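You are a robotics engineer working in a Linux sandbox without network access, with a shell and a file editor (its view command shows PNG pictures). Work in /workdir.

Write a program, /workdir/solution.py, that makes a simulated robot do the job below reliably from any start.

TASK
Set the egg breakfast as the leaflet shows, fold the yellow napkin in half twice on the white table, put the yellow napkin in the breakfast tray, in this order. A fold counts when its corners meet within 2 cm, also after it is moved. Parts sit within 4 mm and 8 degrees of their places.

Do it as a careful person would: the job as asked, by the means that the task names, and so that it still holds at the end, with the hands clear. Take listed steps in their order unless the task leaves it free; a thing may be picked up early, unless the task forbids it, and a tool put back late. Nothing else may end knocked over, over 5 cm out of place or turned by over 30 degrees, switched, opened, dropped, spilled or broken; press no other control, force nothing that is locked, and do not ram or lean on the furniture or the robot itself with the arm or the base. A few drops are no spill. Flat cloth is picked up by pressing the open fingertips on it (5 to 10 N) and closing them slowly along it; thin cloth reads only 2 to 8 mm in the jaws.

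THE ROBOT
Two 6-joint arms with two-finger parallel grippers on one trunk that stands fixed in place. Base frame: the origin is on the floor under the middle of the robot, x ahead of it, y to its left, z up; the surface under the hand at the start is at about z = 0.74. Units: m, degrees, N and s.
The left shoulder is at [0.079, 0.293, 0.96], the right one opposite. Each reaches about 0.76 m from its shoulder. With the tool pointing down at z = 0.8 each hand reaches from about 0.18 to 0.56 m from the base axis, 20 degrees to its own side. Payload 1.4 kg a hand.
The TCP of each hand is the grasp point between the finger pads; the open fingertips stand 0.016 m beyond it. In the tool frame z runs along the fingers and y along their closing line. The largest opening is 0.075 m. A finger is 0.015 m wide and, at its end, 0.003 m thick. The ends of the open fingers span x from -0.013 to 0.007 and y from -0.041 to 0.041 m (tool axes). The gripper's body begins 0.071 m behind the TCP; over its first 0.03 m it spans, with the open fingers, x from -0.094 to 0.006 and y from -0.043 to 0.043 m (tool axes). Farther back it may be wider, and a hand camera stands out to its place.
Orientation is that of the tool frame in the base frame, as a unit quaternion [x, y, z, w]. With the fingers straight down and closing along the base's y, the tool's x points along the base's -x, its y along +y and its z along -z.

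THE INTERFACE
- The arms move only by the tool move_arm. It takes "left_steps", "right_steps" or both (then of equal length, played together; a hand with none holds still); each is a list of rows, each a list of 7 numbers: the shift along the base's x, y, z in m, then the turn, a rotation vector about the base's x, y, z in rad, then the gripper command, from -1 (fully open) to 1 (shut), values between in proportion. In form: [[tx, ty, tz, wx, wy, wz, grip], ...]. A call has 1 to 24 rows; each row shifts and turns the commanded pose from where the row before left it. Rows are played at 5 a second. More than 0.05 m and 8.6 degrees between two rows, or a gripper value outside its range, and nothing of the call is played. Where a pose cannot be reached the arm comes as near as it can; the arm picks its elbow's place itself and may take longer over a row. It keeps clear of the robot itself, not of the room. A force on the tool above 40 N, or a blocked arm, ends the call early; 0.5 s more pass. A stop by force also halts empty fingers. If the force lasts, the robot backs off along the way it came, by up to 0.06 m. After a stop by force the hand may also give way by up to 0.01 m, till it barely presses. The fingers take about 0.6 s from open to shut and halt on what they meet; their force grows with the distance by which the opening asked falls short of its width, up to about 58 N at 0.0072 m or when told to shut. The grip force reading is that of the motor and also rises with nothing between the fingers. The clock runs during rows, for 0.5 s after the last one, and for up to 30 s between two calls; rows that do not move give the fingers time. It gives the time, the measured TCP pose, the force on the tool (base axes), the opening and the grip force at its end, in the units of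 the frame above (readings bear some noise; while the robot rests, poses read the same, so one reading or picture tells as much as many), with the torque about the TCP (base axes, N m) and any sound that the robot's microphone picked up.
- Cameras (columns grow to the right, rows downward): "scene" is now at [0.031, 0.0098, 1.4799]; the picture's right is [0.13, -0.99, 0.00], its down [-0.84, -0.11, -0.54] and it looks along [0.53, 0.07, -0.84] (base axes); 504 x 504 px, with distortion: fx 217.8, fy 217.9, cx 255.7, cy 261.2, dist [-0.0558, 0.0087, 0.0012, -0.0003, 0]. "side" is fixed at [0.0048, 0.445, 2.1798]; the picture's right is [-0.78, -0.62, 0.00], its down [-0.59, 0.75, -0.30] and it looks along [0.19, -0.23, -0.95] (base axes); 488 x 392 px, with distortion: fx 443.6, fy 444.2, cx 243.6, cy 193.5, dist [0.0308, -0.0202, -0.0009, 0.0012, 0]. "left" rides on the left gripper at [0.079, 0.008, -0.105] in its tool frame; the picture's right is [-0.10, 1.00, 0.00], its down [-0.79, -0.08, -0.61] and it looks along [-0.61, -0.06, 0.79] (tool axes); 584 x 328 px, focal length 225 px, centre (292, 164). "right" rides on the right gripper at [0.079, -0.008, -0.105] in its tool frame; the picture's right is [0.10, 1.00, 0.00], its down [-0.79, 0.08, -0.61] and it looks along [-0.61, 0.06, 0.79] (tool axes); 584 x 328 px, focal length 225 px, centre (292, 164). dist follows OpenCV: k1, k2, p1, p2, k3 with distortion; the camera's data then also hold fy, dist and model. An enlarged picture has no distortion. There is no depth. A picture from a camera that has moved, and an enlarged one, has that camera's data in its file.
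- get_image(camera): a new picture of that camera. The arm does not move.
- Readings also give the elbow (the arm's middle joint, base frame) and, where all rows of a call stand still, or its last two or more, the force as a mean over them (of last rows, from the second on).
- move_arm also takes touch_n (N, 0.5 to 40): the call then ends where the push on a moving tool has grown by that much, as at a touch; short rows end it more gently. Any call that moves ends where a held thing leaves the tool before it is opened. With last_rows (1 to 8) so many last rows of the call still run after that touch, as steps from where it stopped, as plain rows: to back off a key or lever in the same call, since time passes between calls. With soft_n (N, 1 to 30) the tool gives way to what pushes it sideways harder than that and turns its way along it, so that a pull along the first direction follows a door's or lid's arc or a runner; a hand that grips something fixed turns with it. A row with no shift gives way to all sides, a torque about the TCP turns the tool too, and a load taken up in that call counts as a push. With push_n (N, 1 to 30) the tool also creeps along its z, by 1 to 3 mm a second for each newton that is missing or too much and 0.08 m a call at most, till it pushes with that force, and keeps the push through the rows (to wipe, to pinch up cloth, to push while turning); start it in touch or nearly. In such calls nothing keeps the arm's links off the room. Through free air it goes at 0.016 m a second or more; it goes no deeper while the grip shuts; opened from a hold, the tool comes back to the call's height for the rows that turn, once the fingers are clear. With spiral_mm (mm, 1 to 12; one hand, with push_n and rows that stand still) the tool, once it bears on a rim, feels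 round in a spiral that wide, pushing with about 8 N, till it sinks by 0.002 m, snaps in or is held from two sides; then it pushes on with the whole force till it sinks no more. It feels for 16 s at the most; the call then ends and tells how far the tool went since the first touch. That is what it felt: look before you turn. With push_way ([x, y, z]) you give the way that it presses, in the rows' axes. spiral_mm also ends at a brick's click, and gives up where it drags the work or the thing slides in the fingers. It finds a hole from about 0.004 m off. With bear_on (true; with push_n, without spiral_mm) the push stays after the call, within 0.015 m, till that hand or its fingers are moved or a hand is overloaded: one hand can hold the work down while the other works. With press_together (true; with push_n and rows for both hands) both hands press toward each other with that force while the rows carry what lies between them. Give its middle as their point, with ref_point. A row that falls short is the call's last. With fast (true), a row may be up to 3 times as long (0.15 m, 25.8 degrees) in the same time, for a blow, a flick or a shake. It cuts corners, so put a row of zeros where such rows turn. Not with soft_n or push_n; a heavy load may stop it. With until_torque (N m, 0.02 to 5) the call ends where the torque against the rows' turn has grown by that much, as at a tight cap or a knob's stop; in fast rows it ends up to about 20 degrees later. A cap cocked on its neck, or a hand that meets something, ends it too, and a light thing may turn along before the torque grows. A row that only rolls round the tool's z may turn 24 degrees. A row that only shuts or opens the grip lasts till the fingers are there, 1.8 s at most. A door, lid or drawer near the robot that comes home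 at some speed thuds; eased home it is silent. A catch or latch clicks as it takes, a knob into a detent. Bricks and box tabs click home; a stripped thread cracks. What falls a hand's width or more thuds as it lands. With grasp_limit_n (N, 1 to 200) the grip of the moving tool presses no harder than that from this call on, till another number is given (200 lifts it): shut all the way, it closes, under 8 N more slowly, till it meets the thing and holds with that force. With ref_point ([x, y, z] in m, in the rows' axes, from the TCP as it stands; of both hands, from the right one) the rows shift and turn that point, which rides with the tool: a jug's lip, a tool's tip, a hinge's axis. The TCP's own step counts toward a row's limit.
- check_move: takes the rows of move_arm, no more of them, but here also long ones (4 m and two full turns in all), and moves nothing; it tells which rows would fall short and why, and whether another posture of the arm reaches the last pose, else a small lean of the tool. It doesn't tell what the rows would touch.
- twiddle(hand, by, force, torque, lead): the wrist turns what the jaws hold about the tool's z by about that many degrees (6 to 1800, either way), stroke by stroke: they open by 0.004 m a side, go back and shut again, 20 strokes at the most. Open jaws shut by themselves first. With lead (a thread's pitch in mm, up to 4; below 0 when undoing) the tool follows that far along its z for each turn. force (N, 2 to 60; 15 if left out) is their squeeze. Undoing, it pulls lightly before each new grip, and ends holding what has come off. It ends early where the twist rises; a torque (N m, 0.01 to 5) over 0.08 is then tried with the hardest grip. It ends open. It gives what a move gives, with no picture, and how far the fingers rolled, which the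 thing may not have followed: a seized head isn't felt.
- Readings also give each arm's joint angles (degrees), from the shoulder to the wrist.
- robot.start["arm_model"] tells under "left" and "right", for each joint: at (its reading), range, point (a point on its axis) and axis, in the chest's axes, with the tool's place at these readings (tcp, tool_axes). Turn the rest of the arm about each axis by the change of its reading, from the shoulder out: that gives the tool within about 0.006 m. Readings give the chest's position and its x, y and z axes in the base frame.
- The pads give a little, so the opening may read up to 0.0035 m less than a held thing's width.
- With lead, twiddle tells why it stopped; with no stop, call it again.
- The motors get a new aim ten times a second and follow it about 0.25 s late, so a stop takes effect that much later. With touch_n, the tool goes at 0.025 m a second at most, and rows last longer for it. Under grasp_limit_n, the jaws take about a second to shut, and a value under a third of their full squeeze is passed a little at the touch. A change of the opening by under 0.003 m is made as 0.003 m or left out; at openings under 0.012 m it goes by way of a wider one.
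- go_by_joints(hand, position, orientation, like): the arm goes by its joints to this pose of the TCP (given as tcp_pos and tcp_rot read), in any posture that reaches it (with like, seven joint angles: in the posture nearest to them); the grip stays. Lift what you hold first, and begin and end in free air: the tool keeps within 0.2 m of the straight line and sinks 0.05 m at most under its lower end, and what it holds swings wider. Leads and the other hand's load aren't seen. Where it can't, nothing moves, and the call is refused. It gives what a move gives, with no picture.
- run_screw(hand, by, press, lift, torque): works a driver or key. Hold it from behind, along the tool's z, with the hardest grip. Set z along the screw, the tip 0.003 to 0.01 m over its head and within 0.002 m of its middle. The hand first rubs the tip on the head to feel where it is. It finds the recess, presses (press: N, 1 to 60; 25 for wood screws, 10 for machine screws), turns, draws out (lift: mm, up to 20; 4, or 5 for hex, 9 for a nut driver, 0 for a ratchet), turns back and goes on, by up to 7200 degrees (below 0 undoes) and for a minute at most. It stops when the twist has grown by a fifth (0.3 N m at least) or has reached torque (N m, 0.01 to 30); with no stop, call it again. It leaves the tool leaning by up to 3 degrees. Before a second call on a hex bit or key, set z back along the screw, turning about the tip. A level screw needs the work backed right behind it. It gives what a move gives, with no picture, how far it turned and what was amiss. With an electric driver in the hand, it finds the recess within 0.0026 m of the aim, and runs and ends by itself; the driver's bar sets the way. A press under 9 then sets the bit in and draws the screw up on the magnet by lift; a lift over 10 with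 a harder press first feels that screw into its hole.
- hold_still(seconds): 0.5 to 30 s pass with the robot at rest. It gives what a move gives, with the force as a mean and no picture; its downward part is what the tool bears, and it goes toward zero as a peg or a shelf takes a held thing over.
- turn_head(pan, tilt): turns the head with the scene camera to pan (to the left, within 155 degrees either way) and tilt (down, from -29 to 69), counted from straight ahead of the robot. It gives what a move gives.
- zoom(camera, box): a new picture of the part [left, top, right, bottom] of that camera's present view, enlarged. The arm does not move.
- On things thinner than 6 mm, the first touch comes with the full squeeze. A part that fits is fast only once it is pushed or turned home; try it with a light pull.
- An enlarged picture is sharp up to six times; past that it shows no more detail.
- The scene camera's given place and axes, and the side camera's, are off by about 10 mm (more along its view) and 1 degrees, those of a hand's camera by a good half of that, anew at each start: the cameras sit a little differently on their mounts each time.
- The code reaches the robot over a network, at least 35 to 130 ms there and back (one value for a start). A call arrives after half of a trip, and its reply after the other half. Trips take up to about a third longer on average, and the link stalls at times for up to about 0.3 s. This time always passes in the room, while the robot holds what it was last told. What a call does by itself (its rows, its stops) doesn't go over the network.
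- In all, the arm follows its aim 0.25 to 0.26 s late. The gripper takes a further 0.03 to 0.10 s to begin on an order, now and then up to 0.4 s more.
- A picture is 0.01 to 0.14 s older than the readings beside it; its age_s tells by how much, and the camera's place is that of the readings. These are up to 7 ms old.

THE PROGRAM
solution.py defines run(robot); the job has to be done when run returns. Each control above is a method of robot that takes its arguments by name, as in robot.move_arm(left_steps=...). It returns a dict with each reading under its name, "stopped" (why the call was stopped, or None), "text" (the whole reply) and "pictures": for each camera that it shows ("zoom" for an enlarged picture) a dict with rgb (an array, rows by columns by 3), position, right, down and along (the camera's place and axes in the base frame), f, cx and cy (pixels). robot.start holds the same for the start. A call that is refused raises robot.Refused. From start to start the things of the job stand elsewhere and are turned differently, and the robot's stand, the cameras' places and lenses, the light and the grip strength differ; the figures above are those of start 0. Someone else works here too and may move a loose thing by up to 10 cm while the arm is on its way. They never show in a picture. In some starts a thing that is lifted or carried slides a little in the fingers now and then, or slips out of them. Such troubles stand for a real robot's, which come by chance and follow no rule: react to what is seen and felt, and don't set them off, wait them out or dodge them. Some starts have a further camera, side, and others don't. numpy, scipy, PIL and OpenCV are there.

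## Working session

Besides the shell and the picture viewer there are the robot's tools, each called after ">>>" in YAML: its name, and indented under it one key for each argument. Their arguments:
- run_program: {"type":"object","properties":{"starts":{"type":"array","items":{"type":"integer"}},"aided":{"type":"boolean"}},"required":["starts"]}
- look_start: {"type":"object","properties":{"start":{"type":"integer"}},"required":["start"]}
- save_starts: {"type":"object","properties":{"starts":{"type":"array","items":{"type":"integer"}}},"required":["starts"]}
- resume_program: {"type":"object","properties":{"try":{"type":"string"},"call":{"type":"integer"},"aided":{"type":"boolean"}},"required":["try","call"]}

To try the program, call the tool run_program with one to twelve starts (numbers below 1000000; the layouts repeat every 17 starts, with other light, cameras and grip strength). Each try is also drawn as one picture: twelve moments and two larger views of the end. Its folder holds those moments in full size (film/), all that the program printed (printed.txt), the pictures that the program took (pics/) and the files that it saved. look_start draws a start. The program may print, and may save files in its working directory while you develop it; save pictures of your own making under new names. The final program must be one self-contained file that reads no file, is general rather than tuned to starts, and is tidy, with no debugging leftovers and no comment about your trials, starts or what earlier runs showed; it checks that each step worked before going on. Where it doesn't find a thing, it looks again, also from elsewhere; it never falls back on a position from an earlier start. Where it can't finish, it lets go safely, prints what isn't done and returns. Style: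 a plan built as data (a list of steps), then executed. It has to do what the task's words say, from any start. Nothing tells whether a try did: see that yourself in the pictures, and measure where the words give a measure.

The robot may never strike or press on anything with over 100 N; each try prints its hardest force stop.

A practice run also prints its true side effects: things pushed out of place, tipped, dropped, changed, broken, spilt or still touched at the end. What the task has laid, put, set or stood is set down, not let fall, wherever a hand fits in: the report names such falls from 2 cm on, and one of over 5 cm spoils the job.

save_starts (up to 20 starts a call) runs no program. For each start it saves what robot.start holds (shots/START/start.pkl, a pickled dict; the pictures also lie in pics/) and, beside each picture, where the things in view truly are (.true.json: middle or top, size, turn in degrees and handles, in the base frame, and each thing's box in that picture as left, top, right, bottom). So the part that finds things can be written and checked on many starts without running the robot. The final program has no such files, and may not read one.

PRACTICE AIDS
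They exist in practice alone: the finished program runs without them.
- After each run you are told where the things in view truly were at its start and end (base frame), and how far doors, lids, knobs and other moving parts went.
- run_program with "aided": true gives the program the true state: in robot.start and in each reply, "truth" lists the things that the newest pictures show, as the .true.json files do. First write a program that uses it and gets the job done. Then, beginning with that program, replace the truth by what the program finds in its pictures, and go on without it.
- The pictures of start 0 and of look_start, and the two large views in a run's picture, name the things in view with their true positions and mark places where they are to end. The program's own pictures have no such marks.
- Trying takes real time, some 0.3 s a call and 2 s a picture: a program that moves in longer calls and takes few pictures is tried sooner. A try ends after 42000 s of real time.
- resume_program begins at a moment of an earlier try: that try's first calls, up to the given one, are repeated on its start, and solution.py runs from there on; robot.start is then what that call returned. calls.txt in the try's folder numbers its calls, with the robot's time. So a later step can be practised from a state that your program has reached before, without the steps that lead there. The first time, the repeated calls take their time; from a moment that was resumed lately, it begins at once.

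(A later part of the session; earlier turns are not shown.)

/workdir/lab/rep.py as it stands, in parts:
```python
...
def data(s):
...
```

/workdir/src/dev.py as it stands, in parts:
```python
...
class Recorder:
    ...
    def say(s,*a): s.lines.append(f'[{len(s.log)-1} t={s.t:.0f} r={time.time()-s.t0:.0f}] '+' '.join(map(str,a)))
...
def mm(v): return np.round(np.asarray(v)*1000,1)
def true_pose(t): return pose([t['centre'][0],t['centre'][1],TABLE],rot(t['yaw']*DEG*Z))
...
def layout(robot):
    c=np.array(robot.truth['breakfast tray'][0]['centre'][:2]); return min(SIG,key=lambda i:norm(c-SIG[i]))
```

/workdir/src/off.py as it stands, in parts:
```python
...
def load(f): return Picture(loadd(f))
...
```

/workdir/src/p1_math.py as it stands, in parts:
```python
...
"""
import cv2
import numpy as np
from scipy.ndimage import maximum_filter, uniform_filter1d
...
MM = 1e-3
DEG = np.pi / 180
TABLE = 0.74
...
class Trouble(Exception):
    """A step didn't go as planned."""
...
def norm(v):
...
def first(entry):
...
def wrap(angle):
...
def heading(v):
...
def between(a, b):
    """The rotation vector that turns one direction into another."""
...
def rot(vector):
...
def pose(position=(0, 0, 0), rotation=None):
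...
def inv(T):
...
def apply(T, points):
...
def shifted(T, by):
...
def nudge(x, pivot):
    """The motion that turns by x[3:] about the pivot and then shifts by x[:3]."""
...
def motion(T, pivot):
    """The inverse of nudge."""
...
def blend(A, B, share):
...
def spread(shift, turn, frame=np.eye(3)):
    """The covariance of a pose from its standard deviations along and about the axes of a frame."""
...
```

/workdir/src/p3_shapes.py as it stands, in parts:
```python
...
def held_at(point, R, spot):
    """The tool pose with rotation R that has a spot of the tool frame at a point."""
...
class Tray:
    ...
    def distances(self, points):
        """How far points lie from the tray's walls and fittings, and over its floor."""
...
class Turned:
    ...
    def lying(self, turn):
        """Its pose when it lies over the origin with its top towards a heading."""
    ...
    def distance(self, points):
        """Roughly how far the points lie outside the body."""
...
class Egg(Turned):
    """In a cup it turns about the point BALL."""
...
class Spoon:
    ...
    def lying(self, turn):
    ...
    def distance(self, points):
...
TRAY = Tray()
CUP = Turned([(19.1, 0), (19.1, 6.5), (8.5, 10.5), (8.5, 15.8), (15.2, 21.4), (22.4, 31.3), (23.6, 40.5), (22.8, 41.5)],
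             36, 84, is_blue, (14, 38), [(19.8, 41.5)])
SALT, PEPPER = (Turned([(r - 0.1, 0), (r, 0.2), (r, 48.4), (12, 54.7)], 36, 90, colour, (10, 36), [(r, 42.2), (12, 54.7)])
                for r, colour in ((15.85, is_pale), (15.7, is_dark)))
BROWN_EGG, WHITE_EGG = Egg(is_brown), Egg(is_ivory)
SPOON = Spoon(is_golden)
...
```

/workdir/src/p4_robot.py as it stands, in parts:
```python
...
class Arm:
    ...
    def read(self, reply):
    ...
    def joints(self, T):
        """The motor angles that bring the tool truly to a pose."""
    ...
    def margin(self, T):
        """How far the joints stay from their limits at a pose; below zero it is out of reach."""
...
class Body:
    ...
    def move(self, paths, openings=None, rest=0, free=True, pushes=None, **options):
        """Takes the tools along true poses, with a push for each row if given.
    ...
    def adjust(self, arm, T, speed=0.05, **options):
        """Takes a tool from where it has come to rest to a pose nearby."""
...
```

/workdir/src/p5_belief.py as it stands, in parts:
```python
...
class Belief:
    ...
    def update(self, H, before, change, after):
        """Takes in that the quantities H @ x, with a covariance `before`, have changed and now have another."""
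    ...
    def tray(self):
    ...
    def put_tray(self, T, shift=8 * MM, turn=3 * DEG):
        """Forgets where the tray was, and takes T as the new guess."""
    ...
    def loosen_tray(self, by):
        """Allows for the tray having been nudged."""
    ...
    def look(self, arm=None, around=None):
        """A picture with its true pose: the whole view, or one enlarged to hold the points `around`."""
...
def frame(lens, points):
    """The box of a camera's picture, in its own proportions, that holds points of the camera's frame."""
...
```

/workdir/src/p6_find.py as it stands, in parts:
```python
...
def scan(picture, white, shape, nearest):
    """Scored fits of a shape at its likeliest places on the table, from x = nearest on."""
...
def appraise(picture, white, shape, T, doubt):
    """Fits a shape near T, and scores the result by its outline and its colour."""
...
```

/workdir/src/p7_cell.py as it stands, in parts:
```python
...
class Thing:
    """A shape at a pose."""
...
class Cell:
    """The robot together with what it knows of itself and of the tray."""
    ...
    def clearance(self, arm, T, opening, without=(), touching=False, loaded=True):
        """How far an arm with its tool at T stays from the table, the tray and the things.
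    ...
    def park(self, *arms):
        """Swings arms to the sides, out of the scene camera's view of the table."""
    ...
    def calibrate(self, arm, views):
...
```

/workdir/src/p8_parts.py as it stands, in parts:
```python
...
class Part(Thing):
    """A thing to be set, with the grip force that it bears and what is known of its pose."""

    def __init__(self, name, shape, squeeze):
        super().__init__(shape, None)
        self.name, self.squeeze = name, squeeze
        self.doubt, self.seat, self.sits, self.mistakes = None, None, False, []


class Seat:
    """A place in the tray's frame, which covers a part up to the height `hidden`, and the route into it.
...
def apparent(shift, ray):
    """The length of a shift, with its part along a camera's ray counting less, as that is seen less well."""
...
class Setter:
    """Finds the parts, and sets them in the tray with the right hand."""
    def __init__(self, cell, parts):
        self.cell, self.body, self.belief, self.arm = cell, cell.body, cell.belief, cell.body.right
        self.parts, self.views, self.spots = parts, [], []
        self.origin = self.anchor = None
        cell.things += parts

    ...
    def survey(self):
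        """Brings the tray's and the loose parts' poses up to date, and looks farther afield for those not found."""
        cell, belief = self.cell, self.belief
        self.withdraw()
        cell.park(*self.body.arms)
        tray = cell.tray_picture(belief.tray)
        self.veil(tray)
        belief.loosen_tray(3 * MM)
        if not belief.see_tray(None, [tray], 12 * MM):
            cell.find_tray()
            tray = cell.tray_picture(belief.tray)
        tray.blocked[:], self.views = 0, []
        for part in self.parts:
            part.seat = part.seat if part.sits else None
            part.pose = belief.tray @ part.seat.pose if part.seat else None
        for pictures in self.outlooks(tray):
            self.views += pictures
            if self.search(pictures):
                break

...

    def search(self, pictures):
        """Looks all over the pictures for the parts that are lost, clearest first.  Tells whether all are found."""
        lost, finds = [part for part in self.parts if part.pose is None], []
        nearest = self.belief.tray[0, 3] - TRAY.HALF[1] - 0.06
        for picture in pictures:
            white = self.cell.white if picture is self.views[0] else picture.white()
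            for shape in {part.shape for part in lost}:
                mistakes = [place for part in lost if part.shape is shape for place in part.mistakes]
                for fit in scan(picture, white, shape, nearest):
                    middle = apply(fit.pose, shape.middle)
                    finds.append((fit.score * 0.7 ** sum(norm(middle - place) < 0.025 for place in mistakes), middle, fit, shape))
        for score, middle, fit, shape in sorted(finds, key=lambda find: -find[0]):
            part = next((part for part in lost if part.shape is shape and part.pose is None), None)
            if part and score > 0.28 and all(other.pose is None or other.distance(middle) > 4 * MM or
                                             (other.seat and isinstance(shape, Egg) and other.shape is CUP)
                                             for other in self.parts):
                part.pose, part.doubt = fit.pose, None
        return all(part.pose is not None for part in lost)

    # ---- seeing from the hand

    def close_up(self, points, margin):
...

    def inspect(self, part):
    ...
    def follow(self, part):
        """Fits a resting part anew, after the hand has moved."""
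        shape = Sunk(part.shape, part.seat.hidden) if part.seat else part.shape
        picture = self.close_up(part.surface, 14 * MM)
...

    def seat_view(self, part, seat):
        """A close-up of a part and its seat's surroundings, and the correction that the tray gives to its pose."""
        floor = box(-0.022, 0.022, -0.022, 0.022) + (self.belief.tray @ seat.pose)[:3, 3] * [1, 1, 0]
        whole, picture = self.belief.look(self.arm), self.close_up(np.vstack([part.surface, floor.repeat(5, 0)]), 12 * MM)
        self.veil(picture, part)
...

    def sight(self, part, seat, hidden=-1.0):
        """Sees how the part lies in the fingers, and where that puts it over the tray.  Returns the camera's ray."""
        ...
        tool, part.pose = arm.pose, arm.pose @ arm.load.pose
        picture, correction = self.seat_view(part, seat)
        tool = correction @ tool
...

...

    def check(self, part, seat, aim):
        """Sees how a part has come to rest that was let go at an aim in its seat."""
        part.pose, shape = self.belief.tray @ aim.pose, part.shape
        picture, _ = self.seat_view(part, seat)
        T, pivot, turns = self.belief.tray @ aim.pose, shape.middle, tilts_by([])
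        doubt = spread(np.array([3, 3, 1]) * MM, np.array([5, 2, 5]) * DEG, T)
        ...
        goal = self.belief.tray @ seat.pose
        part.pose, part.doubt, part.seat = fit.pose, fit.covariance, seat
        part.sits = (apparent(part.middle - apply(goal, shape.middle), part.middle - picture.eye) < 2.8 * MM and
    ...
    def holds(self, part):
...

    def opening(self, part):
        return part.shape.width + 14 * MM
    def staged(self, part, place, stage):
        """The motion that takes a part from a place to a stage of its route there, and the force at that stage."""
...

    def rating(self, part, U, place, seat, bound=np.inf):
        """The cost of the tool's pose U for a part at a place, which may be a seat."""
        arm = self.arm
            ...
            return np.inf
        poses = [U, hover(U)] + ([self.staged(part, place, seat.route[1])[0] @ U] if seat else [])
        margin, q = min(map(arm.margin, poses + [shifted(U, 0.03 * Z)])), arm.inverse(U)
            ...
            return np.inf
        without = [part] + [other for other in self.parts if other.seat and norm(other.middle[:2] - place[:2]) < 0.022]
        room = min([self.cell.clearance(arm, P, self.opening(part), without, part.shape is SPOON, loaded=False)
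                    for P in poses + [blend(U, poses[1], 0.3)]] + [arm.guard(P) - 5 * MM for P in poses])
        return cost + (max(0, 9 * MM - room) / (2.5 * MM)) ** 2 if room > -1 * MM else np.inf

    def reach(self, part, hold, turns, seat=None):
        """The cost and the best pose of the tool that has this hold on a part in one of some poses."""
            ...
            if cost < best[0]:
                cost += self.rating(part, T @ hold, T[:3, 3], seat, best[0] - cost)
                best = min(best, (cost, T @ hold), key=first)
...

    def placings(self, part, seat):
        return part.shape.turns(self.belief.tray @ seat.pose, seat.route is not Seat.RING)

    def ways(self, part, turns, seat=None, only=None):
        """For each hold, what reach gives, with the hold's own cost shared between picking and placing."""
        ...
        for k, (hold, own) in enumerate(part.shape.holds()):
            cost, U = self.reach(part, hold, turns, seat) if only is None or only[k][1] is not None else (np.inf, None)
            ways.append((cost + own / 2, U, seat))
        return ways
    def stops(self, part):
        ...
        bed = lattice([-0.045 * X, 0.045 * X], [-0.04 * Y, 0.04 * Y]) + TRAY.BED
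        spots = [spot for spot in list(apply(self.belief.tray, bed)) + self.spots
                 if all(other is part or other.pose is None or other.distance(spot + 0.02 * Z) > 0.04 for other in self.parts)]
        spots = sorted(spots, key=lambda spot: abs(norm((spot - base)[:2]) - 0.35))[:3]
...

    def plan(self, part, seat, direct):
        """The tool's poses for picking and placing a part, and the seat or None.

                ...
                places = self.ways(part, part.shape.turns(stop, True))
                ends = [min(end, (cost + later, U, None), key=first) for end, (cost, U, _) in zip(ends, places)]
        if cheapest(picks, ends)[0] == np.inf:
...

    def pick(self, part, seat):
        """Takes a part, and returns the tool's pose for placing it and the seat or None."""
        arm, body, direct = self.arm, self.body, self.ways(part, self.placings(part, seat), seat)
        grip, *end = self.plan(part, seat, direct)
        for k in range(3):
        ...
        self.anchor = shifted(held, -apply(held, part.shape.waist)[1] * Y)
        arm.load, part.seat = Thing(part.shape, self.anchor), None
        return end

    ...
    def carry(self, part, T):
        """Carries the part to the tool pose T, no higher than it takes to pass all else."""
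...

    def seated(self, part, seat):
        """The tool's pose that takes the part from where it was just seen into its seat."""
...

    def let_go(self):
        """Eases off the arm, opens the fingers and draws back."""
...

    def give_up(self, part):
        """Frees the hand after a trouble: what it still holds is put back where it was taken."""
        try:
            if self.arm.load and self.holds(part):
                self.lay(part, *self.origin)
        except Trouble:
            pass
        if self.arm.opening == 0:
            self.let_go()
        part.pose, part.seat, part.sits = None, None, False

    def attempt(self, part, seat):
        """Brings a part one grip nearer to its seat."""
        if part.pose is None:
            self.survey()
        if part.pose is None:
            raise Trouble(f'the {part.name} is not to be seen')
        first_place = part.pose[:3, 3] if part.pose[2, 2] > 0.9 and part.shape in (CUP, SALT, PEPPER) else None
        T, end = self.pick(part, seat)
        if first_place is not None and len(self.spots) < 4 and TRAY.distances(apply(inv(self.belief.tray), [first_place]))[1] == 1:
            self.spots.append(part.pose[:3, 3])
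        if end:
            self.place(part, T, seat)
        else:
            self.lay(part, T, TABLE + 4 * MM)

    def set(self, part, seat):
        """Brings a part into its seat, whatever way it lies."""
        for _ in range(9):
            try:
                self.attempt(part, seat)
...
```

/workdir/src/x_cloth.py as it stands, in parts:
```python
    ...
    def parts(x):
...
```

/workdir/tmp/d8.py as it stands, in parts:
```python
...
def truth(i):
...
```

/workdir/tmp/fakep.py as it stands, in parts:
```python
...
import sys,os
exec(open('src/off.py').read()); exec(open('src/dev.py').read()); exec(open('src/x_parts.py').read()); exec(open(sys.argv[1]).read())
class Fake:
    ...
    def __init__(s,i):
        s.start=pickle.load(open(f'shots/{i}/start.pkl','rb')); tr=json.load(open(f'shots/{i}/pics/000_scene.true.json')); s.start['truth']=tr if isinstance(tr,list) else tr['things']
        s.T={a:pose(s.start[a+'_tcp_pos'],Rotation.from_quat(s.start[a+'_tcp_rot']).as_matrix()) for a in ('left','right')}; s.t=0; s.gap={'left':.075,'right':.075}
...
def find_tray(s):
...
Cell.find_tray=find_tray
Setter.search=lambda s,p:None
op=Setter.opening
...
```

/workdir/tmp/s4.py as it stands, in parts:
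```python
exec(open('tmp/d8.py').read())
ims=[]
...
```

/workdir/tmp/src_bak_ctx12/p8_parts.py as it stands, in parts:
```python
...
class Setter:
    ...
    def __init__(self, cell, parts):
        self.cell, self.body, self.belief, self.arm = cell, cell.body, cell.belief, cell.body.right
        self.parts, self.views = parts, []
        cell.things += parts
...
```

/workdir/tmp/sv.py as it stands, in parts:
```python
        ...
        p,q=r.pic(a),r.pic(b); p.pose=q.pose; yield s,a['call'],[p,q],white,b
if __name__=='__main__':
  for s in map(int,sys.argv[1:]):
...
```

```bash
cd /workdir && python3 - <<'P'
f='src/p8_parts.py'; s=open(f).read()
def sub(a,b,n=1):
    global s
    assert a in s,a; s=s.replace(a,b) if n==0 else s.replace(a,b,n)
sub('''    """A thing to be set, with the grip force that it bears and what is known of its pose."""

    def __init__(self, name, shape, squeeze):
        super().__init__(shape, None)
        self.name, self.squeeze = name, squeeze
        self.doubt, self.seat, self.sits, self.mistakes = None, None, False, []
''','''    """A thing to be set, with the grip force that it bears and its seat.

    It is `placed` while it rests in the seat, and `sits` if it does so properly.  `home` is a flat spot that it has left.
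    """

    def __init__(self, name, shape, squeeze, seat):
        super().__init__(shape, None)
        self.name, self.squeeze, self.seat = name, squeeze, seat
        self.doubt, self.home, self.placed, self.sits, self.mistakes = None, None, False, False, []
''')
sub('self.parts, self.views, self.spots = parts, [], []','self.parts, self.views = parts, []')
sub('''            part.seat = part.seat if part.sits else None
            part.pose = belief.tray @ part.seat.pose if part.seat else None
''','''            part.pose, part.placed = belief.tray @ part.seat.pose if part.sits else None, part.sits
''')
a=s.index('    def search(self'); b=s.index('    # ---- seeing from the hand')
s=s[:a]+'''    def search(self, pictures):
        """Looks all over the pictures for the parts that are lost, clearest first.  Tells whether all are found."""
        lost, finds = [part for part in self.parts if part.pose is None], []
        nearest = self.belief.tray[0, 3] - TRAY.HALF[1] - 0.06
        for picture in pictures:
            white = self.cell.white if picture is self.views[0] else picture.white()
            for shape in {part.shape for part in lost}:
                alike = [part for part in lost if part.shape is shape]
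                fits = [appraise(picture, white, shape, self.belief.tray @ part.seat.pose, spread(3 * MM, 8 * DEG)) for part in alike]
                for fit in fits + scan(picture, white, shape, nearest):
                    middle = apply(fit.pose, shape.middle)
                    mistakes = sum(norm(middle - place) < 0.025 for part in alike for place in part.mistakes)
                    finds.append((fit.score * 0.7 ** mistakes, middle, fit.pose, alike))
        for score, middle, T, alike in sorted(finds, key=first, reverse=True):
            part = next((part for part in alike if part.pose is None), None)
            if part and score > 0.28 and all(other.pose is None or other.distance(middle) > 4 * MM for other in self.parts):
                part.pose, part.doubt = T, None
        return all(part.pose is not None for part in lost)

'''+s[b:]
sub('part.seat.hidden) if part.seat else','part.seat.hidden) if part.placed else')
sub('''    def seat_view(self, part, seat):''','''    def seat_view(self, part):''')
sub('''(self.belief.tray @ seat.pose)[:3, 3] * [1, 1, 0]
        whole''','''self.site(part) * [1, 1, 0]
        whole''')
sub('def sight(self, part, seat, hidden=-1.0):','def sight(self, part, hidden=-1.0):')
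sub('self.seat_view(part, seat)','self.seat_view(part)',0)
sub('''    def check(self, part, seat, aim):
        """Sees how a part has come to rest that was let go at an aim in its seat."""
        part.pose, shape = self.belief.tray @ aim.pose, part.shape
        picture, _ = self.seat_view(part)
        T, pivot, turns = self.belief.tray @ aim.pose,''','''    def check(self, part, aim):
        """Sees how a part has come to rest in its seat that was let go at an aim, a pose in the tray's frame."""
        part.pose, shape, seat = self.belief.tray @ aim, part.shape, part.seat
        picture, _ = self.seat_view(part)
        T, pivot, turns = self.belief.tray @ aim,''')
sub('part.pose, part.doubt, part.seat = fit.pose, fit.covariance, seat','part.pose, part.doubt, part.placed = fit.pose, fit.covariance, True')
sub('''    def opening(self, part):''','''    def site(self, part):
        return (self.belief.tray @ part.seat.pose)[:3, 3]

    def opening(self, part):''')
sub('''    def rating(self, part, U, place, seat, bound=np.inf):
        """The cost of the tool's pose U for a part at a place, which may be a seat."""''','''    def rating(self, part, U, place, seating, bound=np.inf):
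        """The cost of the tool's pose U for a part at a place, where it may be about to be seated."""''')
sub('seat.route[1])[0] @ U] if seat else [])','part.seat.route[1])[0] @ U] if seating else [])')
sub('if other.seat and norm(other.middle','if other.shape is CUP and other.sits and norm(other.middle')
sub('def reach(self, part, hold, turns, seat=None):','def reach(self, part, hold, turns, seating):')
sub('T[:3, 3], seat, best[0] - cost)','T[:3, 3], seating, best[0] - cost)')
sub('''    def placings(self, part, seat):
        return part.shape.turns(self.belief.tray @ seat.pose, seat.route is not Seat.RING)

    def ways(self, part, turns, seat=None, only=None):''','''    def seatings(self, part):
        return part.shape.turns(self.belief.tray @ part.seat.pose, part.seat.route is not Seat.RING)

    def ways(self, part, turns, seating=False, only=None):''')
sub('self.reach(part, hold, turns, seat) if only','self.reach(part, hold, turns, seating) if only')
sub('ways.append((cost + own / 2, U, seat))','ways.append((cost + own / 2, U, seating))')
sub('''        spots = [spot for spot in list(apply(self.belief.tray, bed)) + self.spots
''','''        spots = [spot for spot in [*apply(self.belief.tray, bed), *(other.home for other in self.parts if other.home is not None)]
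''')
sub('''    def plan(self, part, seat, direct):
        """The tool's poses for picking and placing a part, and the seat or None.''','''    def plan(self, part, direct):
        """The tool's poses for picking and placing a part, and whether that is in its seat.''')
sub('(cost + later, U, None)','(cost + later, U, False)')
sub('''    def pick(self, part, seat):
        """Takes a part, and returns the tool's pose for placing it and the seat or None."""
        arm, body, direct = self.arm, self.body, self.ways(part, self.placings(part, seat), seat)''','''    def pick(self, part):
        """Takes a part, and returns the tool's pose for placing it and whether that is in its seat."""
        arm, body, direct = self.arm, self.body, self.ways(part, self.seatings(part), True)''')
sub('self.plan(part, seat, direct)','self.plan(part, direct)',0)
sub('''        arm.load, part.seat = Thing(part.shape, self.anchor), None
''','''        if part.home is None and part.seat.route is Seat.RING and part.pose[2, 2] > 0.9:
            part.home = part.pose[:3, 3]
        arm.load, part.placed = Thing(part.shape, self.anchor), False
''')
a=s.index('    def seated(self'); b=s.index('    def let_go(self')
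s=s[:a]+'''    def seated(self, part, aim):
        """The tool's pose that takes the part from where it was just seen to an aim."""
        shift, turn = part.shape.miss(part.pose, self.belief.tray @ aim)
        return nudge(np.r_[shift, turn], apply(part.pose, part.shape.waist * (part.shape is SPOON))) @ self.arm.pose

    def bring(self, part, T):
        """Carries the part over its seat, where the tool is to have the pose T, and returns the part's aim."""
        axis = (inv(self.belief.tray) @ T @ self.arm.load.pose)[:3, 2]
        self.carry(part, shifted(self.staged(part, self.site(part), part.seat.route[0])[0] @ T, 11 * MM * Z))
        self.sight(part)
        tipped = part.seat.route is Seat.BOWL and axis[2] < np.cos(9 * DEG)
        return part.seat.pose @ nudge(np.r_[0, 0, 0, tipped * between(Z, axis)], Egg.BALL)

    def insert(self, part, aim, bias):
        """Lines the part up while the hand's camera watches it and the seat, then takes it along the seat's route."""
        arm, route = self.arm, part.seat.route
        start, _ = self.staged(part, self.site(part), route[0])
        for k in range(4):
            self.body.adjust(arm, start @ self.seated(part, aim))
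            self.sight(part)
            miss = motion(start @ self.seated(part, aim) @ inv(arm.pose), part.pose[:3, 3])
            if norm(miss[:3] * [1, 1, 0.5]) < (2.8 + 0.5 * k) * MM and norm(miss[3:]) < 3 * DEG:
                break
        home, path, pushes, arm.goal = shifted(self.seated(part, aim), bias), [arm.pose], [np.zeros(3)], arm.q
        for stage in route[1:]:
            (offset, push), shares = self.staged(part, self.site(part), stage), np.arange(1, stage[0] + 1) / stage[0]
            path += [blend(path[-1], offset @ home, share) for share in shares]
            pushes += [pushes[-1] + share * (push - pushes[-1]) for share in shares]
        self.body.move({arm: path[1:]}, pushes=pushes[1:], free=False)
        self.belief.loosen_tray(1.5 * MM)

    def place(self, part, T):
        """Puts the part in its seat, lets go and looks at the result."""
        arm, aim, bias = self.arm, self.bring(part, T), np.zeros(3)
        if self.rating(part, self.seated(part, aim), self.site(part), True) == np.inf:
            _, T = self.reach(part, inv(arm.load.pose), self.seatings(part), True)
            if T is None:
                raise Trouble(f'the {part.name} lies badly in the fingers')
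            aim = self.bring(part, T)
        for k in range(4):
            self.insert(part, aim, bias)
            ray = self.sight(part, part.seat.hidden)
            miss, _ = part.shape.miss(part.pose, self.belief.tray @ aim)
            if apparent(miss, ray) < (1.6 + 0.5 * k if part.seat.route is Seat.BOWL else 2.6 + 0.2 * k) * MM:
                self.let_go()
                return self.check(part, aim)
            bias = bias + 0.6 * np.clip(miss, -3 * MM, 3 * MM) - 0.5 * MM * Z
            self.body.adjust(arm, shifted(arm.pose, 20 * MM * Z), free=False)
            self.sight(part)
        raise Trouble(f'the {part.name} does not go into its place')

    def lay(self, part, T):
        """Puts the part down on a flat spot, with the tool at T."""
        self.carry(part, shifted(T, 12 * MM * Z))
        self.body.adjust(self.arm, T, speed=0.02, free=False)
        self.let_go()
        part.pose = None

'''+s[b:]
a=s.index('    def give_up(self')
s=s[:a]+'''    def give_up(self, part):
        """Frees the hand after a trouble: what it still holds is put back where it was taken."""
        with suppress(Trouble):
            if self.arm.load and self.holds(part):
                T, floor = self.origin
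                self.lay(part, shifted(T, (floor - apply(T, self.arm.load.surface)[:, 2].min()) * Z))
        if self.arm.opening == 0:
            self.let_go()
        part.pose, part.placed, part.sits = None, False, False

    def attempt(self, part):
        """Brings a part one grip nearer to its seat."""
        if part.pose is None:
            self.survey()
        if part.pose is None:
            raise Trouble(f'the {part.name} is not to be seen')
        T, seating = self.pick(part)
        (self.place if seating else self.lay)(part, T)

    def set(self, part):
        """Brings a part into its seat, whatever way it lies."""
        for _ in range(9):
            try:
                self.attempt(part)
            except Trouble:
                self.give_up(part)
            if part.sits:
                return
        raise Trouble(f'the {part.name} is not in its place')
'''
open(f,'w').write(s)
f='src/p1_math.py'; s=open(f).read(); sub('import cv2\n','from contextlib import suppress\n\nimport cv2\n'); open(f,'w').write(s)
P
cat > src/x_parts.py <<'E'
def ring(k): return Seat(pose([TRAY.RINGS[k][0],TRAY.RING_Y,6*MM]),Seat.RING,7*MM)
def bowl(k): return Seat(pose([TRAY.RINGS[k][0],TRAY.RING_Y,31.7*MM]),Seat.BOWL,19*MM)
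def job(egg=14):
    return [Part('egg cup',CUP,30,ring(0)),Part('egg cup',CUP,30,ring(3)),Part('salt shaker',SALT,30,ring(1)),Part('pepper shaker',PEPPER,30,ring(2)),
      Part('brown boiled egg',BROWN_EGG,egg,bowl(0)),Part('white boiled egg',WHITE_EGG,egg,bowl(3)),Part('wooden egg spoon',SPOON,25,Seat(pose([0,.0788,.016]),Seat.SLOT))]
def nearest_truth(robot,part):
    return min(robot.truth[part.name],key=lambda t:norm(np.array(t['centre'])-part.middle))
def tilt_of(T): return np.arccos(np.clip(T[2,2],-1,1))/DEG
def versus(robot,c,part):
    """estimate and truth in the tray frame"""
    if part.pose is None: return 'none'
    t=nearest_truth(robot,part); tr=apply(inv(true_pose(robot.truth['breakfast tray'][0])),t['centre']); es=apply(inv(c.belief.tray),part.middle)
    return f"err{mm(es-tr).tolist()} tilt {tilt_of(part.pose):.0f}/{t['tilt']}"
def in_seat(robot,part):
    goal=apply(true_pose(robot.truth['breakfast tray'][0])@part.seat.pose,part.shape.middle); t=min(robot.truth[part.name],key=lambda t:norm(np.array(t['centre'])-goal))
    return mm((np.array(t['centre'])-goal)@true_pose(robot.truth['breakfast tray'][0])[:3,:3]).tolist(),t['tilt'],round(wrap((t['yaw']-robot.truth['breakfast tray'][0]['yaw'])*DEG)/DEG)
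def spy(robot,c,S):
    robot.data=[]; look=c.belief.look; R=c.body.right; S.fits=[]; S.label=''
    def keep(*k):
        p=look(*k); robot.data.append(dict(call=len(robot.log)-1,label=S.label,camera=p.pose,tool=R.pose,gap=R.gap,tray=c.belief.tray,parts=[(q.name,q.pose,q.placed) for q in S.parts],truth=dict(robot.truth),hand=bool(k) and k[0] is not None,load0=R.load and R.load.pose,anchor=S.anchor,
          arms={a.side:(a.pose,a.gap) for a in c.body.arms},side=k[0].side if k and k[0] is not None else 'scene')); return p
    c.belief.look=keep; g=globals(); lk=g['likelier']
    def lk1(f,a,b):
        def f1(x): r=f(x); S.fits.append(r); return r
        S.fits=[]; r=lk(f1,a,b); S.fits=S.fits[-2:] if len(S.fits)<=2 else [S.fits[0],S.fits[-1]]; return r
    seek0=g['seek']
    def seek1(*a,**k):
        f=seek0(*a,**k)
        if S.label.startswith(('inspect','check')): S.fits.append(f)
        return f
    g['seek']=seek1; g['likelier']=lk1; see=c.belief.see_tray
    def see1(*a): S.trayfit=see(*a); return S.trayfit
    c.belief.see_tray=see1
    def wrap_(name):
        f=getattr(S,name)
        def h(part,*a,**k):
            S.fits=[]; S.trayfit=None; S.label=name+' '+part.name; n=len(robot.data)
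            try: return f(part,*a,**k)
            finally:
                if len(robot.data)>n: robot.data[-1].update(result=part.pose,load=R.load and R.load.pose,part=part.name,fit=S.fits[-1].pose if S.fits else None,traypose=S.trayfit and S.trayfit.pose,after=c.belief.tray)
                more=''
                if name=='sight' and part.pose is not None and R.load:
                    sh,tu=part.shape.miss(part.pose,c.belief.tray@part.seat.pose); more=f'off{mm(-sh@c.belief.tray[:3,:3]).tolist()} {norm(tu)/DEG:.0f}d held{mm(apply(R.load.pose,part.shape.waist)).tolist()} true{in_seat(robot,part)[0]}'+(' IN' if a else '')
                if name=='follow' and part.pose is not None: more=f'tool{mm(apply(inv(R.pose),apply(part.pose,part.shape.waist))).tolist()}'
                robot.say(' ',name,[round(x.support,2) for x in S.fits],'T%.2f'%S.trayfit.support if S.trayfit else '',versus(robot,c,part),more)
        setattr(S,name,h)
    for n in ('inspect','follow','sight','check'): wrap_(n)
    def note(name):
        f=getattr(S,name)
        def h(part,*a,**k):
            if name=='attempt':
                if time.time()-robot.t0>getattr(robot.__dict__.get('cap'),'real',1e9): raise KeyboardInterrupt
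                robot.say('==',part.name)
            try: r=f(part,*a,**k)
            except Trouble as e:
                if name in ('attempt',): robot.say('TROUBLE',e,in_seat(robot,part))
                raise
            if name=='pick': robot.say('picked gap',mm(R.gap),'tilt',round(tilt_of(R.pose@pose(rotation=rot(np.pi*X)))),'q',(R.q/DEG).round().astype(int).tolist(),'place q',(R.joints(r[0])/DEG).round().astype(int).tolist(),'' if r[1] else 'VIA')
            elif name=='attempt': robot.say('RESULT',part.name,part.sits,*in_seat(robot,part),'tray',robot.truth['breakfast tray'][0]['centre'][:2])
            return r
        setattr(S,name,h)
    for n in ('pick','attempt'): note(n)
    survey0=S.survey
    def survey():
        S.label='survey'; survey0()
        robot.say('survey',len(S.views),[None if p.pose is None else 'S' if p.sits else (int(1e3*norm(np.array(nearest_truth(robot,p)['centre'])-p.middle)),int(tilt_of(p.pose))) for p in S.parts])
    S.survey=survey
def true_part(t,shape): return held_at(np.array(t['centre']),rot(t['yaw']*DEG*Z)@rot(t['tilt']*DEG*Y),shape.middle)
E
cat > src/e23.py <<'E'
VIEWS=[(0,10,0,.42),(35,10,-15,.38),(-30,25,10,.34)]
@recorded
def run(robot):
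    c=Cell(robot); L,R=c.body.arms; S=Setter(c,job()); spy(robot,c,S); b=c.belief; robot.cap=36*60
    c.park(L,R); c.find_tray(); T=true_pose(robot.truth['breakfast tray'][0]); robot.say('tray',mm(motion(b.tray@inv(T),T[:3,3])))
    S.survey()
    robot.say('calib',c.calibrate(R,VIEWS),'tray',mm(motion(b.tray@inv(T),T[:3,3])))
    S.survey()
    try:
        for part in S.parts:
            try: S.set(part)
            except Trouble as e: robot.say('FAILED',e)
    except KeyboardInterrupt: pass
    robot.say('END',[in_seat(robot,p)[:2] for p in S.parts])
E
cat > tmp/pl.py <<'E'
# plan check for all layouts
exec(open('tmp/d8.py').read()); exec(open('src/dev.py').read()); exec(open('src/x_parts.py').read())
def cell(i):
    class R_: start=pickle.load(open(f'shots/{i}/start.pkl','rb'))
    c=Cell(R_); S=Setter(c,job()); tr=truth(i); c.belief.put_tray(true_pose([x for x in tr if x['name']=='breakfast tray'][0])); c.backdrop.pose=pose(c.belief.tray[:3,3]+.177*X); used=[]
    for p in S.parts:
        t=[x for x in tr if x['name']==p.name and x not in used][0]; used.append(t); p.pose=true_part(t,p.shape)
    return c,S
def solve(c,S,p):
    a=S.arm; out=[]
    for k in range(6):
        try: g,U,seating=S.plan(p,S.ways(p,S.seatings(p),True))
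        except Trouble as e: out.append('NONE'); break
        hold=inv(p.pose)@g; tau=np.arctan2(hold[:3,2]@np.cross(hold[:3,1],Z),-hold[2,2])/DEG; T=U@inv(hold)
        if p.home is None and p.seat.route is Seat.RING and p.pose[2,2]>.9: p.home=p.pose[:3,3]
        out.append(f"{'' if seating else 'via'}t{tau:.0f} m{a.margin(g)/DEG:.0f},{a.margin(U)/DEG:.0f} c{c.clearance(a,g,S.opening(p),[p],p.shape is SPOON)*1e3:.0f},{c.clearance(a,U,S.opening(p),[p])*1e3:.0f}"+(f" r{tilt_of(T):.0f}" if tilt_of(T)>3 else ''))
        p.pose=T
        if not seating and T[2,2]>.8 and p.shape is not SPOON: p.pose=pose(T[:3,3]*[1,1,0]+.745*Z)
        if seating and (T[2,2]>.99 or p.shape is SPOON): break
    p.pose=c.belief.tray@p.seat.pose; p.placed=p.sits=True
    return ' > '.join(out)
if __name__=='__main__':
  for i in map(int,sys.argv[1:]):
    c,S=cell(i); t0=time.time(); out=[solve(c,S,p) for p in S.parts]
    print(i,round(time.time()-t0),' | '.join(out),flush=True)
E
(python3 tmp/pl.py 0 1 2 3 4 5 6 7 8 > tmp/o0.txt 2>&1 & python3 tmp/pl.py 9 10 11 12 13 14 15 16 > tmp/o1.txt 2>&1; wait); cat tmp/o0.txt tmp/o1.txt
```

```text
0 6 t46 m15,35 c30,11 | t28 m40,43 c27,10 | t35 m67,28 c17,9 | t28 m66,27 c31,8 | t46 m39,34 c17,7 | t28 m54,42 c26,7 | t24 m29,21 c79,7
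1 7 t41 m25,34 c9,11 | t28 m37,50 c31,10 | t35 m67,39 c19,9 | t28 m57,34 c16,11 | t41 m42,33 c25,7 | t28 m39,49 c18,7 | t24 m22,32 c79,7
2 6 t41 m67,29 c26,10 | t35 m41,30 c30,10 | t41 m63,26 c22,11 | t35 m49,26 c31,6 | t41 m57,29 c11,7 | t35 m61,29 c25,7 | t12 m40,15 c82,4 r12
3 4 t46 m31,33 c12,10 | t35 m51,32 c26,10 | t41 m59,26 c23,10 | t41 m58,36 c16,6 | t46 m28,33 c21,7 | t35 m64,31 c25,7 | t12 m24,22 c62,4 r12
4 8 t35 m17,52 c30,11 | t28 m27,70 c27,10 | t28 m67,51 c13,9 | t28 m68,60 c12,10 | t28 m48,35 c18,7 | t28 m45,67 c26,7 | t12 m24,39 c91,7
5 5 t35 m28,26 c8,10 | t28 m37,40 c31,10 | t35 m70,33 c22,11 | t28 m59,24 c31,10 | t35 m62,25 c17,7 | t28 m55,39 c26,7 | t12 m18,44 c81,4 r12
6 6 t28 m69,27 c27,10 | t28 m33,48 c31,10 | t28 m55,31 c22,10 | t28 m49,36 c31,9 | t28 m65,25 c26,7 | t28 m48,47 c18,7 | t0 m46,15 c99,5
7 3 t35 m55,41 c14,10 | t28 m37,47 c31,10 | t28 m57,31 c22,8 | t28 m54,37 c22,8 | t35 m52,40 c11,7 | t28 m58,46 c26,7 | t12 m14,26 c79,7
8 3 t51 m14,31 c11,11 | t35 m28,41 c30,10 | t41 m60,27 c21,10 | t41 m61,26 c31,11 | t61 m21,45 c4,7 | t35 m45,40 c25,7 | t24 m10,32 c79,4 r12
9 4 t46 m38,28 c14,10 | t35 m49,33 c30,10 | t41 m54,26 c23,9 | t41 m51,26 c31,6 | t46 m32,28 c17,7 | t35 m68,32 c17,7 | t0 m42,9 c99,5 r12
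10 7 t41 m40,36 c17,10 | t35 m63,39 c26,10 | t41 m55,36 c22,10 | t41 m47,46 c14,6 | t41 m58,35 c17,7 | t35 m59,38 c21,7 | t12 m52,14 c83,4 r12
11 7 t28 m28,28 c15,10 | t28 m27,63 c31,10 | t28 m67,43 c23,10 | t28 m69,53 c22,9 | t28 m27,27 c18,7 | t28 m44,62 c18,7 | t12 m19,35 c99,7
12 4 t35 m27,35 c20,10 | t28 m51,52 c27,10 | t35 m67,47 c23,9 | t28 m53,38 c27,11 | t35 m52,34 c25,7 | t28 m41,50 c22,7 | t12 m16,25 c95,7
13 6 t20 m27,18 c31,11 | t28 m52,30 c27,11 | t20 m59,22 c20,13 | t28 m67,21 c31,13 | t20 m50,17 c18,7 | t28 m43,32 c26,7 | t0 m26,52 c70,5
14 4 t28 m36,24 c13,10 | t28 m62,49 c27,12 | t28 m57,31 c22,9 | t28 m57,39 c31,9 | t68 m17,11 c11,7 | t28 m44,50 c18,7 | t0 m36,41 c67,5
15 6 t28 m21,50 c31,10 | t28 m28,68 c27,10 | t28 m61,58 c23,9 | t28 m63,62 c31,11 | t28 m50,50 c18,7 | t28 m39,69 c26,7 | t12 m11,42 c75,7
16 4 t28 m53,24 c28,10 | t28 m58,37 c27,10 | t35 m63,42 c22,8 | t28 m42,28 c31,7 | t35 m61,41 c10,7 | t28 m63,36 c26,7 | t12 m46,17 c82,4 r12
```

```bash
cd /workdir && cat > tmp/pl2.py <<'E'
src=open('tmp/pl.py').read(); exec(src[:src.index("if __name__")])
rng=np.random.default_rng(int(sys.argv[1]))
for n in range(16):
    i=int(rng.integers(17)); c,S=cell(i); k=int(rng.choice([0,1,2,3,4,5,6]))
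    for p in S.parts[:k]:
        if p.seat.route is Seat.RING: p.home=p.pose[:3,3]
        p.pose=c.belief.tray@p.seat.pose; p.placed=p.sits=True
    p=S.parts[k]; start=p.pose[:3,3]
    if p.seat.route is Seat.RING: p.home=start
    while True:
        s=rng.random(); at=start+(S.site(p)-start)*s+rng.normal(size=3)*.04; at[2]=TABLE
        T=shifted(p.shape.lying(rng.random()*6.28),at); w,f=TRAY.distances(apply(inv(c.belief.tray)@T,p.shape.surface))
        if (f<1).all(): T=shifted(T,.006*Z)
        p.pose=T
        if w.min()>.001 and all(q is p or q.distance(p.surface).min()>.002 for q in S.parts) and c.backdrop.distance(p.surface).min()>0: break
    t0=time.time(); loc=apply(inv(c.belief.tray),p.middle); r=norm((p.middle-S.arm.base)[:2]); hd=wrap(heading(T[:3,0 if p.shape is SPOON else 2])-heading(p.middle-S.arm.base))/DEG
    print(i,p.name,'loc',mm(loc[:2]).round(),'r%.2f hd%.0f wall%.0f'%(r,hd,w.min()*1e3),solve(c,S,p),round(time.time()-t0),'s',flush=True)
E
(python3 tmp/pl2.py 0 > tmp/o0.txt 2>&1 & python3 tmp/pl2.py 1 > tmp/o1.txt 2>&1; wait); cat tmp/o0.txt tmp/o1.txt
```

```text
14 brown boiled egg loc [-206.   87.] r0.34 hd-35 wall61 t68 m13,11 c8,7 1 s
8 brown boiled egg loc [293.  52.] r0.47 hd178 wall152 viat-90 m44,35 c15,13 r101 > t56 m40,37 c9,7 3 s
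12 wooden egg spoon loc [179. -21.] r0.37 hd-137 wall14 t12 m55,25 c27,7 0 s
0 egg cup loc [239. -31.] r0.35 hd-159 wall92 viat-55 m27,32 c13,4 > t46 m15,35 c31,11 1 s
15 salt shaker loc [159. 121.] r0.46 hd-149 wall10 viat-55 m54,21 c6,-0 > t28 m30,58 c25,9 2 s
14 pepper shaker loc [-32.   4.] r0.46 hd-172 wall16 viat-55 m49,31 c6,-0 > t28 m62,39 c31,9 2 s
0 white boiled egg loc [166.  76.] r0.47 hd-77 wall19 t68 m27,36 c8,7 0 s
13 salt shaker loc [-154.   34.] r0.32 hd-125 wall3 t56 m14,7 c2,12 1 s
0 white boiled egg loc [198.  56.] r0.44 hd-162 wall54 viat-90 m49,35 c15,13 r101 > t56 m40,58 c9,7 4 s
12 egg cup loc [352.  53.] r0.46 hd-122 wall204 t41 m10,69 c9,10 1 s
15 wooden egg spoon loc [ 205. -112.] r0.22 hd-90 wall28 t12 m18,42 c49,7 0 s
4 egg cup loc [61.  5.] r0.38 hd87 wall20 t41 m25,62 c9,10 1 s
1 brown boiled egg loc [180. 112.] r0.49 hd140 wall39 viat-90 m52,35 c9,9 r101 > t61 m24,60 c4,7 4 s
7 pepper shaker loc [255.  93.] r0.51 hd-46 wall104 viat115 m45,47 c6,10 r90 > t56 m20,37 c2,7 5 s
3 egg cup loc [ 12. -59.] r0.43 hd144 wall76 viat-55 m53,25 c13,-0 > t46 m30,33 c25,10 4 s
0 salt shaker loc [162.  87.] r0.48 hd-127 wall11 viat-90 m25,36 c8,12 r90 > t51 m43,58 c12,12 11 s
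8 pepper shaker loc [141.  88.] r0.53 hd149 wall2 NONE 14 s
16 egg cup loc [180. -37.] r0.41 hd-72 wall38 t56 m46,40 c-1,11 1 s
0 egg cup loc [257.  65.] r0.44 hd-0 wall111 viat82 m20,15 c1,6 r19 > t28 m34,43 c31,10 2 s
10 egg cup loc [270. -64.] r0.43 hd-74 wall127 viat82 m15,14 c1,8 r19 > t35 m28,39 c25,10 2 s
8 brown boiled egg loc [174. 101.] r0.53 hd113 wall28 t68 m15,53 c1,2 1 s
16 pepper shaker loc [158.  98.] r0.54 hd146 wall10 viat-55 m60,22 c3,-0 > t28 m33,28 c25,7 2 s
1 salt shaker loc [144. 115.] r0.50 hd-24 wall6 NONE 9 s
14 white boiled egg loc [-164.   79.] r0.35 hd179 wall22 viat-90 m52,32 c10,9 r101 > t61 m27,18 c8,7 4 s
15 egg cup loc [230. -48.] r0.29 hd-160 wall87 viat-55 m19,21 c7,-0 > t28 m30,68 c25,10 2 s
9 salt shaker loc [161.  58.] r0.52 hd-92 wall13 t51 m24,46 c2,10 1 s
15 pepper shaker loc [192. 147.] r0.48 hd4 wall55 viat130 m55,30 c6,6 r90 > t56 m19,35 c2,9 6 s
6 egg cup loc [166.  89.] r0.50 hd-163 wall22 viat-55 m64,26 c7,2 > t28 m33,48 c31,10 3 s
9 white boiled egg loc [224.  62.] r0.52 hd-112 wall77 t61 m17,58 c14,7 1 s
7 pepper shaker loc [257.  99.] r0.52 hd59 wall109 viat115 m37,47 c6,10 r90 > t56 m20,37 c2,7 5 s
11 white boiled egg loc [345.  41.] r0.41 hd83 wall197 t68 m47,28 c8,7 1 s
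10 pepper shaker loc [234.  78.] r0.55 hd120 wall84 t56 m7,32 c2,6 1 s
```

```bash
cd /workdir && python3 - <<'P'
f='src/p8_parts.py'; s=open(f).read()
a="return cost + (max(0, 9 * MM - room) / (2.5 * MM)) ** 2 if room > -1 * MM else np.inf"
assert a in s
s=s.replace(a,"return cost + (max(0, 9 * MM - room) / (2.5 * MM)) ** 2 + 20 * max(0, -room / MM) if room > -4 * MM else np.inf"); open(f,'w').write(s)
f='tmp/fakep.py'; s=open(f).read()
s=s.replace("Setter.search=lambda s,p:None","""def search(s,p):
    used=[]
    for q in s.parts:
        t=[x for x in s.body.robot.truth[q.name] if x not in used][0]; used.append(t)
        if q.pose is None: q.pose=true_part(t,q.shape); q.doubt=None
    return True
Setter.search=search""")
open(f,'w').write(s)
P
N=5500 python3 tmp/fakep.py src/e23.py 8 2>&1 | cut -c1-170
```

```text
8 .4, 15.6] 8d held[-0.0, -0.0, 8.0] true[137.6, -197.3, -1.8]
[55 t=70 r=7]   sight [0.9] T0.90 err[-137.7, 197.2, 1.7] tilt 0/0 off[-0.1, -0.1, -0.0] 0d held[-0.0, -0.0, 8.0] true[137.6, -197.3, -1.8] IN
[59 t=74 r=7]   check [0.9] T0.90 err[-137.6, 197.3, 1.8] tilt 0/0 
[59 t=74 r=7] RESULT egg cup True [137.6, -197.3, -1.8] 0 12 tray [0.491, -0.028]
[59 t=74 r=7] == salt shaker
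[63 t=78 r=8]   inspect [0.9, 0.9, 0.8, 0.8]  err[0.0, 0.0, 0.0] tilt 0/0 
[65 t=80 r=9]   follow [0.9]  err[0.0, 0.0, 0.0] tilt 0/0 tool[3.3, 0.1, 18.8]
[67 t=82 r=9]   follow [0.9]  err[0.0, 0.0, 0.0] tilt 0/0 tool[-0.0, 0.1, 8.0]
[68 t=83 r=9] picked gap 30.7 tilt 41 q [8, 40, 105, -6, 3, -3] place q [26, 67, 51, 21, 7, -8] 
[71 t=87 r=9]   sight [0.9] T0.90 err[-219.0, 52.5, 26.8] tilt 8/0 off[-3.0, 5.1, 25.8] 8d held[-0.0, -0.0, 8.0] true[217.9, -50.7, -1.3]
[74 t=88 r=9]   sight [0.9] T0.90 err[-219.0, 52.5, 15.8] tilt 8/0 off[-3.0, 5.1, 14.7] 8d held[-0.0, 0.0, 8.0] true[217.9, -50.7, -1.3]
[77 t=92 r=9]   sight [0.9] T0.90 err[-217.9, 50.7, 1.3] tilt 0/0 off[0.0, -0.0, -0.0] 0d held[-0.0, 0.0, 8.0] true[217.9, -50.7, -1.3] IN
[81 t=96 r=9]   check [0.9] T0.90 err[-217.9, 50.7, 1.3] tilt 0/0 
[81 t=96 r=9] RESULT salt shaker True [217.9, -50.7, -1.3] 0 12 tray [0.491, -0.028]
[81 t=96 r=9] == pepper shaker
[85 t=101 r=10]   inspect [0.9, 0.9, 0.8, 0.8]  err[0.0, 0.0, 0.0] tilt 0/0 
[87 t=103 r=10]   follow [0.9]  err[0.0, 0.0, 0.0] tilt 0/0 tool[3.3, 0.1, 18.8]
[89 t=104 r=10]   follow [0.9]  err[0.0, 0.0, 0.0] tilt 0/0 tool[-0.0, -0.2, 8.0]
[90 t=105 r=10] picked gap 30.4 tilt 41 q [1, 41, 104, -6, -1, 1] place q [18, 67, 50, 30, 26, -34] 
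[93 t=109 r=10]   sight [0.9] T0.90 err[-231.2, 39.1, 26.8] tilt 8/0 off[-2.6, 5.3, 25.7] 8d held[-0.0, 0.0, 8.0] true[230.3, -37.2, -1.3]
[96 t=110 r=10]   sight [0.9] T0.90 err[-231.2, 39.0, 15.8] tilt 8/0 off[-2.6, 5.3, 14.7] 8d held[-0.0, -0.0, 8.0] true[230.3, -37.2, -1.3]
[99 t=114 r=11]   sight [0.9] T0.90 err[-230.3, 37.2, 1.3] tilt 0/0 off[0.0, -0.0, -0.0] 0d held[-0.0, -0.0, 8.0] true[230.3, -37.2, -1.3] IN
[103 t=118 r=11]   check [0.9] T0.90 err[-230.3, 37.2, 1.3] tilt 0/0 
[103 t=118 r=11] RESULT pepper shaker True [230.3, -37.2, -1.3] 0 12 tray [0.491, -0.028]
[103 t=118 r=11] == brown boiled egg
[107 t=124 r=11]   inspect [0.82, 0.9, 0.78, 0.78, 0.78, 0.78]  err[0.0, 0.0, 0.0] tilt 0/76 
[111 t=131 r=12]   follow [0.9]  err[0.0, 0.0, 0.0] tilt 0/76 tool[20.4, -0.0, 60.7]
[113 t=133 r=12]   follow [0.9]  err[0.0, 0.0, 0.0] tilt 0/76 tool[4.9, -0.0, 20.1]
[115 t=134 r=12]   follow [0.9]  err[0.0, 0.0, 0.0] tilt 0/76 tool[1.0, -0.1, 10.0]
[116 t=135 r=12] picked gap 42.2 tilt 51 q [-13, 36, 129, -36, 10, -8] place q [31, 66, 56, 7, 4, -3] 
[120 t=142 r=12]   sight [0.9] T0.90 err[-432.4, 94.5, 59.7] tilt 0/76 off[0.0, -0.0, 22.0] 0d held[1.0, 0.0, 10.0] true[432.4, -94.5, -37.7]
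[123 t=143 r=12]   sight [0.9] T0.90 err[-432.4, 94.5, 48.7] tilt 0/76 off[0.0, -0.0, 11.0] 0d held[1.0, 0.0, 10.0] true[432.4, -94.5, -37.7]
[126 t=145 r=12]   sight [0.9] T0.90 err[-432.4, 94.5, 37.7] tilt 0/76 off[0.0, -0.0, -0.0] 0d held[1.0, -0.0, 10.0] true[432.4, -94.5, -37.7] IN
[130 t=149 r=13]   check [0.9] T0.90 err[-432.4, 94.5, 37.7] tilt 0/76 
[130 t=149 r=13] RESULT brown boiled egg True [432.4, -94.5, -37.7] 76 122 tray [0.491, -0.028]
[130 t=149 r=13] == white boiled egg
[133 t=153 r=13]   inspect [0.9, 0.9, 0.78, 0.78, 0.78, 0.78]  err[0.0, 0.0, 0.0] tilt 0/0 
[135 t=155 r=14]   follow [0.9]  err[0.0, 0.0, 0.0] tilt 0/0 tool[3.9, 0.0, 21.1]
[137 t=156 r=14]   follow [0.9]  err[0.0, 0.0, 0.0] tilt 0/0 tool[1.0, 0.1, 10.0]
[138 t=157 r=14] picked gap 42.2 tilt 35 q [8, 31, 120, -6, 2, -3] place q [19, 57, 64, 24, -4, 5] 
[141 t=162 r=14]   sight [0.9] T0.90 err[-121.8, 124.0, 46.7] tilt 0/0 off[-0.0, -0.0, 22.0] 0d held[1.0, 0.0, 10.0] true[121.8, -124.0, -24.7]
[144 t=163 r=14]   sight [0.9] T0.90 err[-121.8, 124.0, 35.7] tilt 0/0 off[0.0, -0.0, 11.0] 0d held[1.0, -0.0, 10.0] true[121.8, -124.0, -24.7]
[147 t=165 r=14]   sight [0.9] T0.90 err[-121.8, 124.0, 24.7] tilt 0/0 off[0.0, -0.0, -0.0] 0d held[1.0, -0.0, 10.0] true[121.8, -124.0, -24.7] IN
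[151 t=169 r=14]   check [0.9] T0.90 err[-121.8, 124.0, 24.7] tilt 0/0 
[151 t=169 r=14] RESULT white boiled egg True [121.8, -124.0, -24.7] 0 12 tray [0.491, -0.028]
[151 t=169 r=14] == wooden egg spoon
[154 t=174 r=15]   inspect [0.9]  err[0.0, 0.0, 0.0] tilt 0/0 
[156 t=175 r=15]   follow [0.9]  err[0.0, 0.0, 0.0] tilt 0/0 tool[2.9, -0.0, 23.1]
[158 t=177 r=15]   follow [0.9]  err[0.0, 0.0, 0.0] tilt 0/0 tool[0.9, -0.0, 11.5]
[159 t=178 r=15] picked gap 9.0 tilt 24 q [-5, 25, 128, 33, 23, -105] place q [27, 64, 56, 37, 15, -60] 
[162 t=183 r=15]   sight [0.9] T0.90 err[-273.3, 216.8, 25.5] tilt 12/0 off[-1.8, 3.0, 23.0] 0d held[0.9, -0.0, 11.5] true[271.4, -213.8, -2.5]
[165 t=184 r=15]   sight [0.9] T0.90 err[-273.3, 216.7, 14.5] tilt 12/0 off[-1.8, 3.0, 12.0] 0d held[0.9, 0.0, 11.5] true[271.4, -213.8, -2.5]
[168 t=187 r=15]   sight [0.9] T0.90 err[-271.5, 213.7, 2.5] tilt 12/0 off[-0.1, -0.1, -0.0] 0d held[0.9, -0.0, 11.5] true[271.4, -213.8, -2.5] IN
[172 t=191 r=15]   check [0.9] T0.90 err[-271.4, 213.8, 2.5] tilt 0/0 
[172 t=191 r=15] RESULT wooden egg spoon True [271.4, -213.8, -2.5] 0 12 tray [0.491, -0.028]
[172 t=191 r=15] END [([305.6, -197.3, -1.8], 0), ([137.6, -197.3, -1.8], 0), ([217.9, -50.7, -1.3], 0), ([230.3, -37.2, -1.3], 0), ([432.4, -94.5, -37.7], 76), ([121.8, 
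```

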